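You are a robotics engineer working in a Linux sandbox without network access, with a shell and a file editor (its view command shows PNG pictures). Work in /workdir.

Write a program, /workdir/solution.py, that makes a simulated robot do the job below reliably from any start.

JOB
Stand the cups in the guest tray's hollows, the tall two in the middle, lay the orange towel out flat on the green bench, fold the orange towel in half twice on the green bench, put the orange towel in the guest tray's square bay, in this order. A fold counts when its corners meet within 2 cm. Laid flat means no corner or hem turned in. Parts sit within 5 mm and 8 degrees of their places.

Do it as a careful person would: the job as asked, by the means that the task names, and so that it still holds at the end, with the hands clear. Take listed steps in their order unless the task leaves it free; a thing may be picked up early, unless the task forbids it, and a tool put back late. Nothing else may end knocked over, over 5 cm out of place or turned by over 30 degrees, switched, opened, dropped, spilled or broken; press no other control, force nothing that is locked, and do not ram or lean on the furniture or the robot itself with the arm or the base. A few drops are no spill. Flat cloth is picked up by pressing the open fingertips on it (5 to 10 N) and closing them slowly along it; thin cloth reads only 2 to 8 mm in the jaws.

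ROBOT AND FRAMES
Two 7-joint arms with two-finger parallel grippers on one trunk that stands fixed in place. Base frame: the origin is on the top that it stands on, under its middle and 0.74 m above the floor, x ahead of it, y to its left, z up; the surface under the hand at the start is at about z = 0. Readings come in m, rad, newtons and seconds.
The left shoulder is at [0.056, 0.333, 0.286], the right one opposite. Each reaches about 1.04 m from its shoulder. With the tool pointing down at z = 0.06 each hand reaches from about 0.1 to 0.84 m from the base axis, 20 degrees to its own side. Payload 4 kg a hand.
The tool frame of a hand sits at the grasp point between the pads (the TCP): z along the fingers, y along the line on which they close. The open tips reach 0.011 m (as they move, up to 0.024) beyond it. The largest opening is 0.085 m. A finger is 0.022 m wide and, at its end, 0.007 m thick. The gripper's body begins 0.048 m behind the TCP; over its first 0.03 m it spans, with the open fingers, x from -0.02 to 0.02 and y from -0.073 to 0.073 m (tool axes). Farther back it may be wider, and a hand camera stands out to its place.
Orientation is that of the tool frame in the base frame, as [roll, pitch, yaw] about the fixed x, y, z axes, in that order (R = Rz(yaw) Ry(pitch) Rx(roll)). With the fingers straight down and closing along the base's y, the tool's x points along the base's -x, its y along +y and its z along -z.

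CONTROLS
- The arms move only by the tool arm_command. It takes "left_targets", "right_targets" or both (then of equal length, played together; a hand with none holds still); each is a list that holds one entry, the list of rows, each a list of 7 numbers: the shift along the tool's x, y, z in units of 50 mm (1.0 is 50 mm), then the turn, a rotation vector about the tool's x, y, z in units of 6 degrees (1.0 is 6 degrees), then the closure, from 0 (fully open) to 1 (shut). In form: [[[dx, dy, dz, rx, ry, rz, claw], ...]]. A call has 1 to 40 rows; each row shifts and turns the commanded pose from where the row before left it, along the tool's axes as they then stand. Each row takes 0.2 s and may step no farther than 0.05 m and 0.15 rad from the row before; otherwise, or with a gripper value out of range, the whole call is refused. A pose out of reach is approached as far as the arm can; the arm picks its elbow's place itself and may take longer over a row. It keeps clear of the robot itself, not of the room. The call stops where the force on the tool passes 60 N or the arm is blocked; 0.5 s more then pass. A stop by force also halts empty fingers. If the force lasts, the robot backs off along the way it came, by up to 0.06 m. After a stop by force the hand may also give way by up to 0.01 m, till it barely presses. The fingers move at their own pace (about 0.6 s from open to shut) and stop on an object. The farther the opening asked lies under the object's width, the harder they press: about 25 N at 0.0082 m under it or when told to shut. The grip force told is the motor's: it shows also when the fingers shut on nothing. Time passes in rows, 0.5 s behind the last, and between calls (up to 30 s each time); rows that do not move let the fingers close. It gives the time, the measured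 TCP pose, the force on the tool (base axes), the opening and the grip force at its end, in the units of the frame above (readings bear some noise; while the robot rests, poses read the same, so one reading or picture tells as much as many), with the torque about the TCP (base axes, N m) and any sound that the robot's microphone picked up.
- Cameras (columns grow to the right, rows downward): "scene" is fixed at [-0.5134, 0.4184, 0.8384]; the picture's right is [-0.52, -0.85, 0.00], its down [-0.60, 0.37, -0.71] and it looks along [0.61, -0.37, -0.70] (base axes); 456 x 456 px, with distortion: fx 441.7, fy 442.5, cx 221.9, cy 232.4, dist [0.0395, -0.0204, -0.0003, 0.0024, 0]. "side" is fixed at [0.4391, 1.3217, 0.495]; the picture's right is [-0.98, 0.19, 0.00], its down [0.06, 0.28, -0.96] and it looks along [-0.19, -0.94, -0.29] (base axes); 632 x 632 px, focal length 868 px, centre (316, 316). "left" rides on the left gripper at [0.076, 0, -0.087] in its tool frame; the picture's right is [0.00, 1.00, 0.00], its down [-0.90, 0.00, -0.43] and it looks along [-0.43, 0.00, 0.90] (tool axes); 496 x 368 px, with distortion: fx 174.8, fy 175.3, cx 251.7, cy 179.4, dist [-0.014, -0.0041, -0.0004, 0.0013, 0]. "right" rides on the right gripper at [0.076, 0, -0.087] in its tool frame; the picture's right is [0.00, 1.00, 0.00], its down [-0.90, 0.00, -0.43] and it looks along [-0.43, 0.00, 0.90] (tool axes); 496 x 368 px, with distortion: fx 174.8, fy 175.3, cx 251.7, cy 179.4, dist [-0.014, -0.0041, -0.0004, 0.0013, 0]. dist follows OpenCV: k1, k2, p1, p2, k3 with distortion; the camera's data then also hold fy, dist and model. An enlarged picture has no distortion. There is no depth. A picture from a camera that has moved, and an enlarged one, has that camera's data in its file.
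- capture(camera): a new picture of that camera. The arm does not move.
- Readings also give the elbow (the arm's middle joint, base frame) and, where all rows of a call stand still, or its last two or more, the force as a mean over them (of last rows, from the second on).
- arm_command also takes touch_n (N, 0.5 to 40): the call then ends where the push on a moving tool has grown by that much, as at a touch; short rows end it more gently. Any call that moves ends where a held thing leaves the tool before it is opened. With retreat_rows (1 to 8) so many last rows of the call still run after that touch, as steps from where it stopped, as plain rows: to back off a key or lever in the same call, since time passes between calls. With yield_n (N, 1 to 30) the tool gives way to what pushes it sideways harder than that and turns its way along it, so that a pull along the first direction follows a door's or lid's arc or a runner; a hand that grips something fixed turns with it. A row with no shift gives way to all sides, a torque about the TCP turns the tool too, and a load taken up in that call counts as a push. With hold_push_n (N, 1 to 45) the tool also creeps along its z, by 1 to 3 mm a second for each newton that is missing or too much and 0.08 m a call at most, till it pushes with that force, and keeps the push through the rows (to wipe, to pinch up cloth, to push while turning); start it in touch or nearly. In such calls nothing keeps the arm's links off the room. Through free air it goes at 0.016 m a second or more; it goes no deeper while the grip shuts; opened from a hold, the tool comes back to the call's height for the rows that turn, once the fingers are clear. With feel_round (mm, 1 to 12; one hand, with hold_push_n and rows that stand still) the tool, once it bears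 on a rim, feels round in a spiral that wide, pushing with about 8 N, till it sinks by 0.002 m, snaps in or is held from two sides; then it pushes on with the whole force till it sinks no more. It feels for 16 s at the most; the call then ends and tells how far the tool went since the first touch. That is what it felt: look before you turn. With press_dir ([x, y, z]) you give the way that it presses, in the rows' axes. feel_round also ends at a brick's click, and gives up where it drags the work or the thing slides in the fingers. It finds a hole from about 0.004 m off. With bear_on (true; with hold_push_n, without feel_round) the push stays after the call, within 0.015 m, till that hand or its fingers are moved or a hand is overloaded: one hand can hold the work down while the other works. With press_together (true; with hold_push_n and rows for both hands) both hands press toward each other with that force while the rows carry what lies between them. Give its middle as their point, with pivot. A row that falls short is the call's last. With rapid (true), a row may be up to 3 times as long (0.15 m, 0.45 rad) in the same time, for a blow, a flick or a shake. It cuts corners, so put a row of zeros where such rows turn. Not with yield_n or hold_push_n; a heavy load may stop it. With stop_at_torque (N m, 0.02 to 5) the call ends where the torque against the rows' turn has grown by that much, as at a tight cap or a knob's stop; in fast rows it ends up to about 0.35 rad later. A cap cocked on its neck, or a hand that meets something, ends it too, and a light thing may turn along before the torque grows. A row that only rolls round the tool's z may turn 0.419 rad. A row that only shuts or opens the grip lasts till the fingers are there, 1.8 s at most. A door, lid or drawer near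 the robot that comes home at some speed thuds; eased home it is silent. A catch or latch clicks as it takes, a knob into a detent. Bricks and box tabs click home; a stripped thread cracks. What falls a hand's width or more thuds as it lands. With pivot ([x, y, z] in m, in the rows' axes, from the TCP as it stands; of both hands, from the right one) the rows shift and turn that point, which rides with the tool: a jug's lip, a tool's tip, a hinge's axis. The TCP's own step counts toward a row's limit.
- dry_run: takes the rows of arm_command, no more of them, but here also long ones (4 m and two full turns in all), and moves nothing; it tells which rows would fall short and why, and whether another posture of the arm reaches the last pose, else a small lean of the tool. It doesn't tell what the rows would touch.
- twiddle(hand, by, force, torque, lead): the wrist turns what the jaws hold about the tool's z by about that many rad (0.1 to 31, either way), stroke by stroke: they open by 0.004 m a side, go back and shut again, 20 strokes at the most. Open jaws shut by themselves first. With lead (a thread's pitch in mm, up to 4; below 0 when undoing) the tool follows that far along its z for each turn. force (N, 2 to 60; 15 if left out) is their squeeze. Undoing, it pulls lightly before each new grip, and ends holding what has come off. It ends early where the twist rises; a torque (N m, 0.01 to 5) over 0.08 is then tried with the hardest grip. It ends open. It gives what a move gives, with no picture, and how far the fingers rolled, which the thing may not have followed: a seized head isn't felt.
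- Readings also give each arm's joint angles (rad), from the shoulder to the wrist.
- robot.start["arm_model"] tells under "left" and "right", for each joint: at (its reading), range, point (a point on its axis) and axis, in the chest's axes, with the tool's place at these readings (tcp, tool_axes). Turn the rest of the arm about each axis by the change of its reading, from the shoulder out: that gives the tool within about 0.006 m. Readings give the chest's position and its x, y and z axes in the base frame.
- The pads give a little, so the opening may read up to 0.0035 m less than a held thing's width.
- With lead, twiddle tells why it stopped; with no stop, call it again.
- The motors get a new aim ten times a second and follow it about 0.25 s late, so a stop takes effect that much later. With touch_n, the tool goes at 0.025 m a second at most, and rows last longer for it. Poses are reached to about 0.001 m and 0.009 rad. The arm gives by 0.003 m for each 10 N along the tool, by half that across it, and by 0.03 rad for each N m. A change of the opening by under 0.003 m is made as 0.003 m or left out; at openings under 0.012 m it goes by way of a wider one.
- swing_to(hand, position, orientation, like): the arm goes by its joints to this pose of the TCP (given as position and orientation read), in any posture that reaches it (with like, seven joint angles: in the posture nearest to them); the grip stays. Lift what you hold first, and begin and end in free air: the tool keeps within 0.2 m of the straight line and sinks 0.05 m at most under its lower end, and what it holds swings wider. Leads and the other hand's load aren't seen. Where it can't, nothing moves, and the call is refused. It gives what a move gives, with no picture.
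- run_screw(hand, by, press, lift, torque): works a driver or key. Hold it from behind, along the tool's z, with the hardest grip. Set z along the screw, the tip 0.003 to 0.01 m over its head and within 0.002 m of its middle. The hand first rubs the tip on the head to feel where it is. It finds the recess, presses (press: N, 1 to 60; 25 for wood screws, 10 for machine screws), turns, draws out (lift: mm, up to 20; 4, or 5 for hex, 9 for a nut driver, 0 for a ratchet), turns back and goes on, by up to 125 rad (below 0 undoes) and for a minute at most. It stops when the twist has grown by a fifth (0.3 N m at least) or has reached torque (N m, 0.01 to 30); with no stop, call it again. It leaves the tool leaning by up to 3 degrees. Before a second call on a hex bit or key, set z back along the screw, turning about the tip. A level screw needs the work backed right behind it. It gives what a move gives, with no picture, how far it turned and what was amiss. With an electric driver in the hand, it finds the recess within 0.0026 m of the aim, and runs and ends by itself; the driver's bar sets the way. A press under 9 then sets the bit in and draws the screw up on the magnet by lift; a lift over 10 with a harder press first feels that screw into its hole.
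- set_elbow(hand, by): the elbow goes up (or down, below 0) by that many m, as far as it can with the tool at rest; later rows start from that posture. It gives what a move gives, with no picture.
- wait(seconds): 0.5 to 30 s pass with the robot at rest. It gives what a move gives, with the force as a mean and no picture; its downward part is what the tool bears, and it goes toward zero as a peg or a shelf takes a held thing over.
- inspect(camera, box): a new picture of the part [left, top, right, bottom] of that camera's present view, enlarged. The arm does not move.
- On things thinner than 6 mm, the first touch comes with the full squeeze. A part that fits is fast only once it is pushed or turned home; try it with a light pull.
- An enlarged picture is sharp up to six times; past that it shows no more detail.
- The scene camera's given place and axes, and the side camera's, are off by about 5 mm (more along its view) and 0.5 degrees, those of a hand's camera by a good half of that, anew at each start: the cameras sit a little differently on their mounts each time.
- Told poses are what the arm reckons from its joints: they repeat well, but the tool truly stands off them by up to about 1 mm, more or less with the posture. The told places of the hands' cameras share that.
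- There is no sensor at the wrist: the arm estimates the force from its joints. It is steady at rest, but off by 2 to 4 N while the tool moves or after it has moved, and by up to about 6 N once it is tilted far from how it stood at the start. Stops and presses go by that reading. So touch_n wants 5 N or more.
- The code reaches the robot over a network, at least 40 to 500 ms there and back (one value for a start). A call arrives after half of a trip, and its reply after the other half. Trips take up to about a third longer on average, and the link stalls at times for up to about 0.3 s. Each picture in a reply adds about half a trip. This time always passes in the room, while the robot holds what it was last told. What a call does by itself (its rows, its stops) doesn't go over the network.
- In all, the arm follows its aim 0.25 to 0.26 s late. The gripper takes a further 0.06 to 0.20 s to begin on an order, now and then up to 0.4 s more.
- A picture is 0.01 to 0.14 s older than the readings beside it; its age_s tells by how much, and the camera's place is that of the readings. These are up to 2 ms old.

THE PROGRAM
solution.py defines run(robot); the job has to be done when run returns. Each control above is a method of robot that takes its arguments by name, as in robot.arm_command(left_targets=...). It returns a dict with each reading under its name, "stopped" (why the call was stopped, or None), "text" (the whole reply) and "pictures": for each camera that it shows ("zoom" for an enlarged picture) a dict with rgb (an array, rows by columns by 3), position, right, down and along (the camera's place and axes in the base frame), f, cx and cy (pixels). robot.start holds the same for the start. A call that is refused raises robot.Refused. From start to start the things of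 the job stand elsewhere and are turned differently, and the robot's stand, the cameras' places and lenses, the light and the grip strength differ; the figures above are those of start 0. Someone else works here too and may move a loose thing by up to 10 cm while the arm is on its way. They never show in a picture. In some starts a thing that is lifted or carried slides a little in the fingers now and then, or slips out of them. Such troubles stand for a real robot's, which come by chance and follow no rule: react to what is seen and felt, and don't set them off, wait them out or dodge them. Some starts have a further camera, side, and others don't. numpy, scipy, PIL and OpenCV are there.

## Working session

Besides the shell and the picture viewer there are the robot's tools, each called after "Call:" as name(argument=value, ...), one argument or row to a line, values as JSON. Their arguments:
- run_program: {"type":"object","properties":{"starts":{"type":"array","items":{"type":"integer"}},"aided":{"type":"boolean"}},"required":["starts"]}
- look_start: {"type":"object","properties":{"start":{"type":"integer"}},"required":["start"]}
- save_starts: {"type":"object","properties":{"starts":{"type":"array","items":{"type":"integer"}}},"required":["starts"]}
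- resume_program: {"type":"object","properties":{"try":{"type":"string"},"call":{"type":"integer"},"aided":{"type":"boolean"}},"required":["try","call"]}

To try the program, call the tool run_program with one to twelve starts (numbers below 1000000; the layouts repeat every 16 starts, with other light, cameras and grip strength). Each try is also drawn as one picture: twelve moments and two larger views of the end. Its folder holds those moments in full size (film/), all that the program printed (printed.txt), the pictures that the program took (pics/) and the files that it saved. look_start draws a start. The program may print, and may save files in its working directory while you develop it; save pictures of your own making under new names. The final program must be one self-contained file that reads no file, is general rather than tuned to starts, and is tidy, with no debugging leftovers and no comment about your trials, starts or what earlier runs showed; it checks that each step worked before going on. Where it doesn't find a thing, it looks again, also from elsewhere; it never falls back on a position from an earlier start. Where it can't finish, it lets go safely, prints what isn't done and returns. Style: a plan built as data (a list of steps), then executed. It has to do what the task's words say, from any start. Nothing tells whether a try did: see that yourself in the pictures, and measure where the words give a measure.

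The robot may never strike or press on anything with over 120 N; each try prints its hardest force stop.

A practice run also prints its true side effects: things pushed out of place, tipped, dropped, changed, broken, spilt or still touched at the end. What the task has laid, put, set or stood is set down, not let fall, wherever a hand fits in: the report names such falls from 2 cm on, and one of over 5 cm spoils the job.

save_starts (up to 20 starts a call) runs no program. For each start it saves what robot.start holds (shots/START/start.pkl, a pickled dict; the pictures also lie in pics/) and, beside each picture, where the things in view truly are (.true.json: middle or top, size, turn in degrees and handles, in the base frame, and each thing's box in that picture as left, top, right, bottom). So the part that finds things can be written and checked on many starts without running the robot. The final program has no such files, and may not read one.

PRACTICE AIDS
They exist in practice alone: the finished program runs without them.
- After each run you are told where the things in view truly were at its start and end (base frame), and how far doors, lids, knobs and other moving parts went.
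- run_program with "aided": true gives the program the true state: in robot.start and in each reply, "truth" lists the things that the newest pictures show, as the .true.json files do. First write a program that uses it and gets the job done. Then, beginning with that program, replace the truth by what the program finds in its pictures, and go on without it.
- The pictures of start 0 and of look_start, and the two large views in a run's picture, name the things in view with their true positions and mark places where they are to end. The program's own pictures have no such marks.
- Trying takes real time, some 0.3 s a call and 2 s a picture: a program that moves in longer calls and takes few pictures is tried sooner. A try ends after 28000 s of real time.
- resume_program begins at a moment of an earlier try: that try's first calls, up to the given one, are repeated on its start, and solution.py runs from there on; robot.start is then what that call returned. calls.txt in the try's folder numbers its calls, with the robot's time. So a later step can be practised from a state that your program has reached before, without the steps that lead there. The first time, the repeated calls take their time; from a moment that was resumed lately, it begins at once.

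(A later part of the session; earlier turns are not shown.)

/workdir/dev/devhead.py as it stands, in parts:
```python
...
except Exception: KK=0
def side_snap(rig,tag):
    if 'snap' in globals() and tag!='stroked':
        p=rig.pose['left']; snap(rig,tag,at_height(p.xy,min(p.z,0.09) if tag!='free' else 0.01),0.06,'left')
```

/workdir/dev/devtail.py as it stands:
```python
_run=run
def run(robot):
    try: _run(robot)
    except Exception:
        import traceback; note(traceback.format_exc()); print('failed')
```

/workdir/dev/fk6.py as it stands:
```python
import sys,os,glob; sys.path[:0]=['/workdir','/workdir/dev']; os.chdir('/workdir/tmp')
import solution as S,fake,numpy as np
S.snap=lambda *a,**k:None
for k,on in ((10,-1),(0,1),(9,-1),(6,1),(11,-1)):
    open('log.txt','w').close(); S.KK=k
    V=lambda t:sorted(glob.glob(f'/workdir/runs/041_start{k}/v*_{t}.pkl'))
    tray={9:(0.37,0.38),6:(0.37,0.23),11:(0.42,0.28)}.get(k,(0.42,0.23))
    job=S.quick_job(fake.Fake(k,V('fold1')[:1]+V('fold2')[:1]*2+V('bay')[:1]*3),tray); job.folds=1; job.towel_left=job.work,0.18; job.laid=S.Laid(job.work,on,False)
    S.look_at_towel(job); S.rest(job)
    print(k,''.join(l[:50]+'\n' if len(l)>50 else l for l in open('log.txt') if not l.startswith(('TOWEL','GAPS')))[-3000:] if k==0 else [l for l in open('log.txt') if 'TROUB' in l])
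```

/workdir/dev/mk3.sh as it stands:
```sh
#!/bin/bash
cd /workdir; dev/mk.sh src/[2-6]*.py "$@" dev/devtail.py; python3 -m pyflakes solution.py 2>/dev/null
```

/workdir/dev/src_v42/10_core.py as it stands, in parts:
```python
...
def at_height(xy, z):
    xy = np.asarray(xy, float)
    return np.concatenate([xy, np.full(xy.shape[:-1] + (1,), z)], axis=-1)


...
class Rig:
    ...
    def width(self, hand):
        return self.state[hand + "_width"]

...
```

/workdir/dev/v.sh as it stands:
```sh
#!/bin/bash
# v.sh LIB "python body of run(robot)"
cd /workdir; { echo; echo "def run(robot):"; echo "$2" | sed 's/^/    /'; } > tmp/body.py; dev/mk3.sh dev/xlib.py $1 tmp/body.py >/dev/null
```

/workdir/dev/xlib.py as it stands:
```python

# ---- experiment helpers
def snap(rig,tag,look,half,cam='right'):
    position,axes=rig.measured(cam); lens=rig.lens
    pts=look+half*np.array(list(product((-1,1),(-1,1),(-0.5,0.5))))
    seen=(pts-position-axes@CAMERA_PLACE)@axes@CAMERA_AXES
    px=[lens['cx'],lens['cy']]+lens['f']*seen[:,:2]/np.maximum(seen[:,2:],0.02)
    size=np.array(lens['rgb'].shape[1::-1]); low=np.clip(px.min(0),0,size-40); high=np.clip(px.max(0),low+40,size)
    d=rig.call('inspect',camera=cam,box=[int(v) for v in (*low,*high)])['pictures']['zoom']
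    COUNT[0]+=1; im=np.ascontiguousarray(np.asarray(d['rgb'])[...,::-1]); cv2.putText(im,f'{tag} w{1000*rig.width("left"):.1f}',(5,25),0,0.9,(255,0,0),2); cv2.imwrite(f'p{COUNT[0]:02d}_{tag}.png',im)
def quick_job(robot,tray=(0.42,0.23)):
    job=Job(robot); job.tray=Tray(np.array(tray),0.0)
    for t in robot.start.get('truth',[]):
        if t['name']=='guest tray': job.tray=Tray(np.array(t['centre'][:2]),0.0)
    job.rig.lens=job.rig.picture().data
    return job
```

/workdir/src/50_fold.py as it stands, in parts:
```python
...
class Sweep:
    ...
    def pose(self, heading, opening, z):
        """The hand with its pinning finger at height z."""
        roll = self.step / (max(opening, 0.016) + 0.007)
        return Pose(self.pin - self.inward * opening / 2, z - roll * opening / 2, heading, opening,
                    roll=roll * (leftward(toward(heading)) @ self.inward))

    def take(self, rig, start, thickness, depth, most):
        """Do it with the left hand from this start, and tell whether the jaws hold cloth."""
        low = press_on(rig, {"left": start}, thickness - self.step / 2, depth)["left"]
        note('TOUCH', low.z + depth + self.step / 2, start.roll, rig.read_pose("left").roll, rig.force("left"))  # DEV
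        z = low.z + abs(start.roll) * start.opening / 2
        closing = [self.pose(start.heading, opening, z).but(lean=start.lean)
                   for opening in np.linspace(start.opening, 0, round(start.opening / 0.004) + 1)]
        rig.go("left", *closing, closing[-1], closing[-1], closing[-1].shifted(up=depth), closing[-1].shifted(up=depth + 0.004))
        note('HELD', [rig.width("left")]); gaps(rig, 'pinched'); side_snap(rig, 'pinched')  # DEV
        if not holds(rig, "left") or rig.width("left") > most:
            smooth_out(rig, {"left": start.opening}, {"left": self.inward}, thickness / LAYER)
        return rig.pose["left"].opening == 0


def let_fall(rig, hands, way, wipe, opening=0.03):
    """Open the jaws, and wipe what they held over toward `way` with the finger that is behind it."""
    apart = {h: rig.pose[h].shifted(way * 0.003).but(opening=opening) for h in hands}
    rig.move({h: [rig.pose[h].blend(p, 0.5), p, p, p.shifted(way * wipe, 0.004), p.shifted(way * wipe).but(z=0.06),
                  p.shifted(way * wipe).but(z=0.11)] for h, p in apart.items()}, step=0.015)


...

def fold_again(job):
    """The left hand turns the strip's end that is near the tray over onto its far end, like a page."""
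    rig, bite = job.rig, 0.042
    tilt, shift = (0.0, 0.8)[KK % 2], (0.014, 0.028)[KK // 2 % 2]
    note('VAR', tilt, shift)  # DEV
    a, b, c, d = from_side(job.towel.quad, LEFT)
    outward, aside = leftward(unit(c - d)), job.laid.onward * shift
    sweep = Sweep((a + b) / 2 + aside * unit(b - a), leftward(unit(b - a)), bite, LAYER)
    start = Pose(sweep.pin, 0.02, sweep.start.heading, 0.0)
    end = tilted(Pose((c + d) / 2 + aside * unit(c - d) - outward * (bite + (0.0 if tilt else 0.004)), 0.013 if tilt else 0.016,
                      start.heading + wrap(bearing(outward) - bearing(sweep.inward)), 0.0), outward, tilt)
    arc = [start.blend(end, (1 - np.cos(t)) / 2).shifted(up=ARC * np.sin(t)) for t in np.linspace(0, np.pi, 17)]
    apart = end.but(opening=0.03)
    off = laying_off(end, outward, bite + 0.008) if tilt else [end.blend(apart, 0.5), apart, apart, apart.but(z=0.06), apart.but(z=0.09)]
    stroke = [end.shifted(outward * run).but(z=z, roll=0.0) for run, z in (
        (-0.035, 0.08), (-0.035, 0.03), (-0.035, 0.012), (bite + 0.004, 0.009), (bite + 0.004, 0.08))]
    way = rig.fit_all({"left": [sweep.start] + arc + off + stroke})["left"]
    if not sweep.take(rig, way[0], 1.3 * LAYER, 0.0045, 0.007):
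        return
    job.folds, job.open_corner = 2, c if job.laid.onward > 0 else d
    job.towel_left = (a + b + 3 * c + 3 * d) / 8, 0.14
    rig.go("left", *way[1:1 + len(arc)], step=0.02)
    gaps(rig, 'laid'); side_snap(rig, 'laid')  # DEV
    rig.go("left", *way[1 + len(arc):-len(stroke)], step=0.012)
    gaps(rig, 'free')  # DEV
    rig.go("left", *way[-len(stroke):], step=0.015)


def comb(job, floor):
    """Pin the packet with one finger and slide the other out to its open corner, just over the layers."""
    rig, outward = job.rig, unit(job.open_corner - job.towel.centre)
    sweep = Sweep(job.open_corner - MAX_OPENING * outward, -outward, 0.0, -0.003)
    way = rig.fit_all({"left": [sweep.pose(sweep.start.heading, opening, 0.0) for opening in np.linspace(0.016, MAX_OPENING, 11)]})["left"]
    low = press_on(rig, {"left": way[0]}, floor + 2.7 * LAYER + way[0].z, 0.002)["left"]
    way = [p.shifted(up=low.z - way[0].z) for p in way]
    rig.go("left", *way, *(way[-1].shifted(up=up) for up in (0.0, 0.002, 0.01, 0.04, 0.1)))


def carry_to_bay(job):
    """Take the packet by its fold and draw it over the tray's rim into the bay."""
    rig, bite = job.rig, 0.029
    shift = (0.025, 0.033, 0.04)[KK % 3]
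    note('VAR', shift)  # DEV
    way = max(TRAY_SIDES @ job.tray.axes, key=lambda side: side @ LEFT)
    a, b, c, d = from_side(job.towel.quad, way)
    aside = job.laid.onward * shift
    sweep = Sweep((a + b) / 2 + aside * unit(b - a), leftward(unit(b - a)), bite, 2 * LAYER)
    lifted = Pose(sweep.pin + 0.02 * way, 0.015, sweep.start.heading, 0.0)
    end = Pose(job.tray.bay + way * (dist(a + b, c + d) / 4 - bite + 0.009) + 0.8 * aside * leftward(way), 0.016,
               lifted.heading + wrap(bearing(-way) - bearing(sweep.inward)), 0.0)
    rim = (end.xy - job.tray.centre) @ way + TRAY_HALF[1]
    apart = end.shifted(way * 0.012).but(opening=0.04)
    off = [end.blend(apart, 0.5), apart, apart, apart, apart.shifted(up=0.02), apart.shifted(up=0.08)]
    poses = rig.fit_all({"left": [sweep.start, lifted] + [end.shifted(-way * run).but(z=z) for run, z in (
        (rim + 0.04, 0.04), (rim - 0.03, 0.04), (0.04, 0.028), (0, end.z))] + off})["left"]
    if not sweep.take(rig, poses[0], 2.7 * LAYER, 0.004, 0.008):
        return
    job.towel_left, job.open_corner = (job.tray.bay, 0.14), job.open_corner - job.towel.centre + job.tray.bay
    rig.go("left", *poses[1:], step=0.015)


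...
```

```bash
cd /workdir && grep -n "0.009\|0\.01" dev/fake.py | head; sed -i "s/0\.009/0.004/" dev/fake.py; sed -i "s/V('fold2')\[:1\]\*2+V('bay')\[:1\]\*3/V('fold2')[:1]*6+V('bay')[:1]*7/" dev/fk6.py; python3 dev/fk6.py 2>&1 | tail -70 | cut -c1-150; wc -l src/*.py
```

```text
20:            s.st[h+'_position']=p.tolist(); s.st[h+'_orientation']=A.as_euler('xyz').tolist(); s.st[h+'_width']=max(0.085*(1-r[6]),0.009); q=list(s.st[h+'_joint angles']); q[4]=0
10 []
0   t 2.9 arm | l [0.4353,0.3256,0.2514] F[0.0,0.0,0
  t 6.4 arm | l [0.45,-0.08,0.341] F[0.0,0.0,0.0] 
SIZE [139, 274, 137, 274] [5, 6, 2, 0]
VAR 0.0 0.014
  t 9.3 arm | l [0.4299,0.0428,0.1301] F[0.0,0.0,0
  t 10.8 arm | l [0.4299,0.0428,0.0184] F[0.0,0.0,
TOUCH -0.0011 -0.019 -0.019 [0.0, 0.0, 0.0]
  t 15.1 arm | l [0.4303,0.0156,0.0266] F[0.0,0.0,
HELD [0.004]
  t 19.0 arm | l [0.4301,-0.1717,0.0398] F[0.0,0.0
  t 21.5 arm | l [0.4301,-0.1717,0.1132] F[0.0,0.0
  t 26.0 arm | l [0.4307,-0.2177,0.1038] F[0.0,0.0
  t 28.7 arm | l [0.4567,-0.1398,0.341] F[0.0,0.0,
SIZE [138, 139, 138, 136] [5, 2, 1, 4]
  t 31.6 arm | l [0.4028,-0.1914,0.081] F[0.0,0.0,
  t 32.9 arm | l [0.307,-0.2388,0.081] F[0.0,0.0,0
  t 34.2 arm | l [0.3245,-0.2687,0.081] F[0.0,0.0,
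  t 35.5 arm | l [0.3542,-0.2866,0.081] F[0.0,0.0,
  t 38.6 arm | l [0.4313,-0.1632,0.1335] F[0.0,0.0
  t 40.1 arm | l [0.4313,-0.1632,0.0251] F[0.0,0.0
  t 44.0 arm | l [0.4048,-0.1894,0.1109] F[0.0,0.0
  t 49.9 arm | l [0.4561,-0.1403,0.341] F[0.0,0.0,
SIZE [141, 137, 135, 138] [2, 1, 3, 6]
VAR 0.025
  t 56.8 arm | l [0.4207,-0.0869,0.1321] F[0.0,0.0
  t 58.3 arm | l [0.4207,-0.0869,0.0215] F[0.0,0.0
TOUCH 0.0005 0.048 0.048 [0.0, 0.0, 0.0]
  t 62.0 arm | l [0.4202,-0.107,0.028] F[0.0,0.0,0
HELD [0.004]
  t 70.1 arm | l [0.432,0.2909,0.1185] F[0.0,0.0,0
  t 76.0 arm | l [0.472,0.23,0.341] F[0.0,0.0,0.0]
SIZE [138, 170, 141, 145] [18, 6, 3, 8]
BAY [9, -5] [1, -5] 10
  t 78.9 arm | l [0.4261,0.169,0.081] F[0.0,0.0,0.
  t 80.2 arm | l [0.3436,0.101,0.081] F[0.0,0.0,0.
  t 81.5 arm | l [0.3675,0.0759,0.081] F[0.0,0.0,0
  t 82.8 arm | l [0.4005,0.0653,0.081] F[0.0,0.0,0
  t 85.9 arm | l [0.4474,0.2029,0.1335] F[0.0,0.0,
  t 87.4 arm | l [0.4474,0.2029,0.0311] F[0.0,0.0,
  t 91.3 arm | l [0.4276,0.1714,0.1169] F[0.0,0.0,
CUPS end []

Traceback (most recent call last):
  File "/workdir/dev/fk6.py", line 9, in <module>
    S.look_at_towel(job); S.rest(job)
                          ~~~~~~^^^^^
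  File "/workdir/solution.py", line 1720, in rest
    if job.folds==1: fold_again(job); look_at_towel(job)
                     ~~~~~~~~~~^^^^^
  File "/workdir/solution.py", line 1519, in fold_again
    way = rig.fit_all({"left": [sweep.start] + arc + off + stroke})["left"]
          ~~~~~~~~~~~^^^^^^^^^^^^^^^^^^^^^^^^^^^^^^^^^^^^^^^^^^^^^^
  File "/workdir/solution.py", line 252, in fit_all
    raise Trouble("the hands do not get there")
solution.Trouble: the hands do not get there
  485 src/10_core.py
  169 src/20_tray.py
   82 src/22_cups.py
  107 src/24_cupmove.py
  119 src/26_cupdo.py
  151 src/30_outline.py
   58 src/40_cloth.py
  192 src/45_spread.py
  183 src/50_fold.py
   96 src/60_plan.py
 1642 total
```

```bash
cd /workdir && python3 - <<'EOF'
s=open('src/50_fold.py').read()
i=s.index('    def take(self'); j=s.index('def let_fall')
t=s[i:j].replace('"left"','hand').replace("def take(self, rig, start,","def take(self, rig, hand, start,").replace("with the left hand from this start","from this start").replace("side_snap(rig, 'pinched')","side_snap(rig, 'pinched', hand)")
s=s[:i]+t+s[j:]
i=s.index('def fold_again'); j=s.index('def comb')
t=s[i:j].replace('"left"','hand').replace("rig, bite = job.rig, 0.042",'rig, hand, bite = job.rig, "right", 0.042').replace("take(rig, ","take(rig, hand, ").replace("The left hand","The right hand").replace("side_snap(rig, 'laid')","side_snap(rig, 'laid', hand)")
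s=s[:i]+t+s[j:]
s=s.replace("sweep.take(rig, poses[0]",'sweep.take(rig, "left", poses[0]')
open('src/50_fold.py','w').write(s)
s=open('dev/devtail.py').read()
s=s.replace("def side_snap(rig,tag):","def side_snap(rig,tag,hand='left'):").replace("p=rig.pose['left']; snap(rig,tag,at_height(p.xy,min(p.z,0.09) if tag!='free' else 0.01),0.06,'left')","p=rig.pose[hand]; snap(rig,tag,at_height(p.xy,min(p.z,0.09) if tag!='free' else 0.01),0.06,hand)")
open('dev/devtail.py','w').write(s)
s=open('dev/xlib.py').read()
s=s.replace('rig.width("left")','rig.width(cam)')
open('dev/xlib.py','w').write(s)
EOF
dev/v.sh dev/x9.py "job=to_fold1(robot)
if job: rest(job)"; sed -i 's/((10,-1),(0,1),(9,-1),(6,1),(11,-1))/((10,-1),(0,1),(9,-1),(9,1),(6,1),(11,-1),(1,1),(3,-1))/; s/if k==0 else/if k==9 and on<0 else/' dev/fk6.py; python3 dev/fk6.py 2>&1 | tail -70 | cut -c1-150
```

```text
Traceback (most recent call last):
  File "/workdir/dev/fk6.py", line 9, in <module>
    S.look_at_towel(job); S.rest(job)
                          ~~~~~~^^^^^
  File "/workdir/solution.py", line 1720, in rest
    if job.folds==1: fold_again(job); look_at_towel(job)
                     ~~~~~~~~~~^^^^^
  File "/workdir/solution.py", line 1520, in fold_again
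    if not sweep.take(rig, hand, way[0], 1.3 * LAYER, 0.0045, 0.007):
           ~~~~~~~~~~^^^^^^^^^^^^^^^^^^^^^^^^^^^^^^^^^^^^^^^^^^^^^^^
  File "/workdir/solution.py", line 1456, in take
    note('HELD', [rig.width(hand)]); gaps(rig, 'pinched'); side_snap(rig, 'pinched', hand)  # DEV
                                                           ~~~~~~~~~^^^^^^^^^^^^^^^^^^^^^^
TypeError: side_snap() takes 2 positional arguments but 3 were given
```

```bash
cd /workdir && grep -n "def side_snap" -A3 dev/*.py solution.py | cut -c1-200; cat dev/mk.sh
```

```text
dev/devhead.py:45:def side_snap(rig,tag):
dev/devhead.py-46-    if 'snap' in globals() and tag!='stroked':
dev/devhead.py-47-        p=rig.pose['left']; snap(rig,tag,at_height(p.xy,min(p.z,0.09) if tag!='free' else 0.01),0.06,'left')
--
solution.py:530:def side_snap(rig,tag):
solution.py-531-    if 'snap' in globals() and tag!='stroked':
solution.py-532-        p=rig.pose['left']; snap(rig,tag,at_height(p.xy,min(p.z,0.09) if tag!='free' else 0.01),0.06,'left')
solution.py-533-
#!/bin/bash
cd /workdir; cat src/10_core.py dev/devhead.py "$@" > solution.py; python3 -m py_compile solution.py && date
```

```bash
cd /workdir && python3 - <<'EOF'
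s=open('dev/devhead.py').read()
s=s.replace("def side_snap(rig,tag):","def side_snap(rig,tag,hand='left'):").replace("p=rig.pose['left']; snap(rig,tag,at_height(p.xy,min(p.z,0.09) if tag!='free' else 0.01),0.06,'left')","p=rig.pose[hand]; snap(rig,tag,at_height(p.xy,min(p.z,0.09) if tag!='free' else 0.01),0.06,hand)")
open('dev/devhead.py','w').write(s)
EOF
dev/v.sh dev/x9.py "job=to_fold1(robot)
if job: rest(job)"; python3 dev/fk6.py 2>&1 | tail -70 | cut -c1-150
```

```text
10 []
0 []
9   t 3.9 arm | l [0.4495,0.6003,0.3063] F[0.0,0.0,0
  t 12.4 arm | l [0.5173,0.1679,0.3309] F[0.0,0.0,
  t 16.3 arm | l [0.43,0.0,0.341] F[0.0,0.0,0.0] w
SIZE [275, 135, 275, 137] [1, 6, 8, 3]
VAR 0.8 0.014
  t 21.2 arm | l [0.38,0.48,0.231] F[0.0,0.0,0.0] 
  t 25.7 arm | l [0.38,0.48,0.231] F[0.0,0.0,0.0] 
  t 27.2 arm | l [0.38,0.48,0.231] F[0.0,0.0,0.0] 
TOUCH -0.0011 0.019 0.019 [0.0, 0.0, 0.0]
  t 31.5 arm | l [0.38,0.48,0.231] F[0.0,0.0,0.0] 
HELD [0.004]
  t 36.0 arm | l [0.38,0.48,0.231] F[0.0,0.0,0.0] 
  t 40.5 arm | l [0.38,0.48,0.231] F[0.0,0.0,0.0] 
  t 45.6 arm | l [0.38,0.48,0.231] F[0.0,0.0,0.0] 
  t 48.5 arm | l [0.38,0.48,0.231] F[0.0,0.0,0.0] 
  t 52.8 arm | l [0.4244,-0.0687,0.341] F[0.0,0.0,
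SIZE [139, 138, 134, 138] [5, 1, 3, 3]
  t 57.7 arm | l [0.4427,-0.1293,0.081] F[0.0,0.0,
  t 59.0 arm | l [0.4754,-0.231,0.081] F[0.0,0.0,0
  t 60.5 arm | l [0.5072,-0.2177,0.081] F[0.0,0.0,
  t 62.0 arm | l [0.5296,-0.1915,0.081] F[0.0,0.0,
  t 65.1 arm | l [0.4191,-0.0969,0.1335] F[0.0,0.0
  t 66.6 arm | l [0.4191,-0.0969,0.0251] F[0.0,0.0
  t 70.5 arm | l [0.441,-0.127,0.1109] F[0.0,0.0,0
  t 78.4 arm | l [0.4308,-0.0856,0.341] F[0.0,0.0,
SIZE [139, 138, 134, 138] [5, 1, 3, 3]
VAR 0.025
  t 84.5 arm | l [0.4474,-0.0289,0.1321] F[0.0,0.0
  t 86.0 arm | l [0.4474,-0.0289,0.0215] F[0.0,0.0
TOUCH 0.0005 0.048 0.048 [0.0, 0.0, 0.0]
  t 89.7 arm | l [0.4442,-0.0488,0.028] F[0.0,0.0,
HELD [0.004]
  t 98.2 arm | l [0.422,0.4403,0.0585] F[0.0,0.0,0
  t 99.5 arm | l [0.422,0.4403,0.1185] F[0.0,0.0,0
  t 104.4 arm | l [0.422,0.38,0.341] F[0.0,0.0,0.0
SIZE [138, 143, 140, 136] [4, 5, 4, 1]
BAY [-5, 6] [-3, 2] -4
  t 108.3 arm | l [0.4359,0.3409,0.081] F[0.0,0.0,
  t 109.6 arm | l [0.4774,0.2424,0.081] F[0.0,0.0,
  t 110.9 arm | l [0.5083,0.2581,0.081] F[0.0,0.0,
  t 112.2 arm | l [0.5279,0.2866,0.081] F[0.0,0.0,
  t 115.3 arm | l [0.4095,0.3711,0.1335] F[0.0,0.0
  t 116.8 arm | l [0.4095,0.3711,0.0311] F[0.0,0.0
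  t 120.7 arm | l [0.434,0.3431,0.1169] F[0.0,0.0,
CUPS end []

9 []
6 []
11 []
1 []
3 []
```

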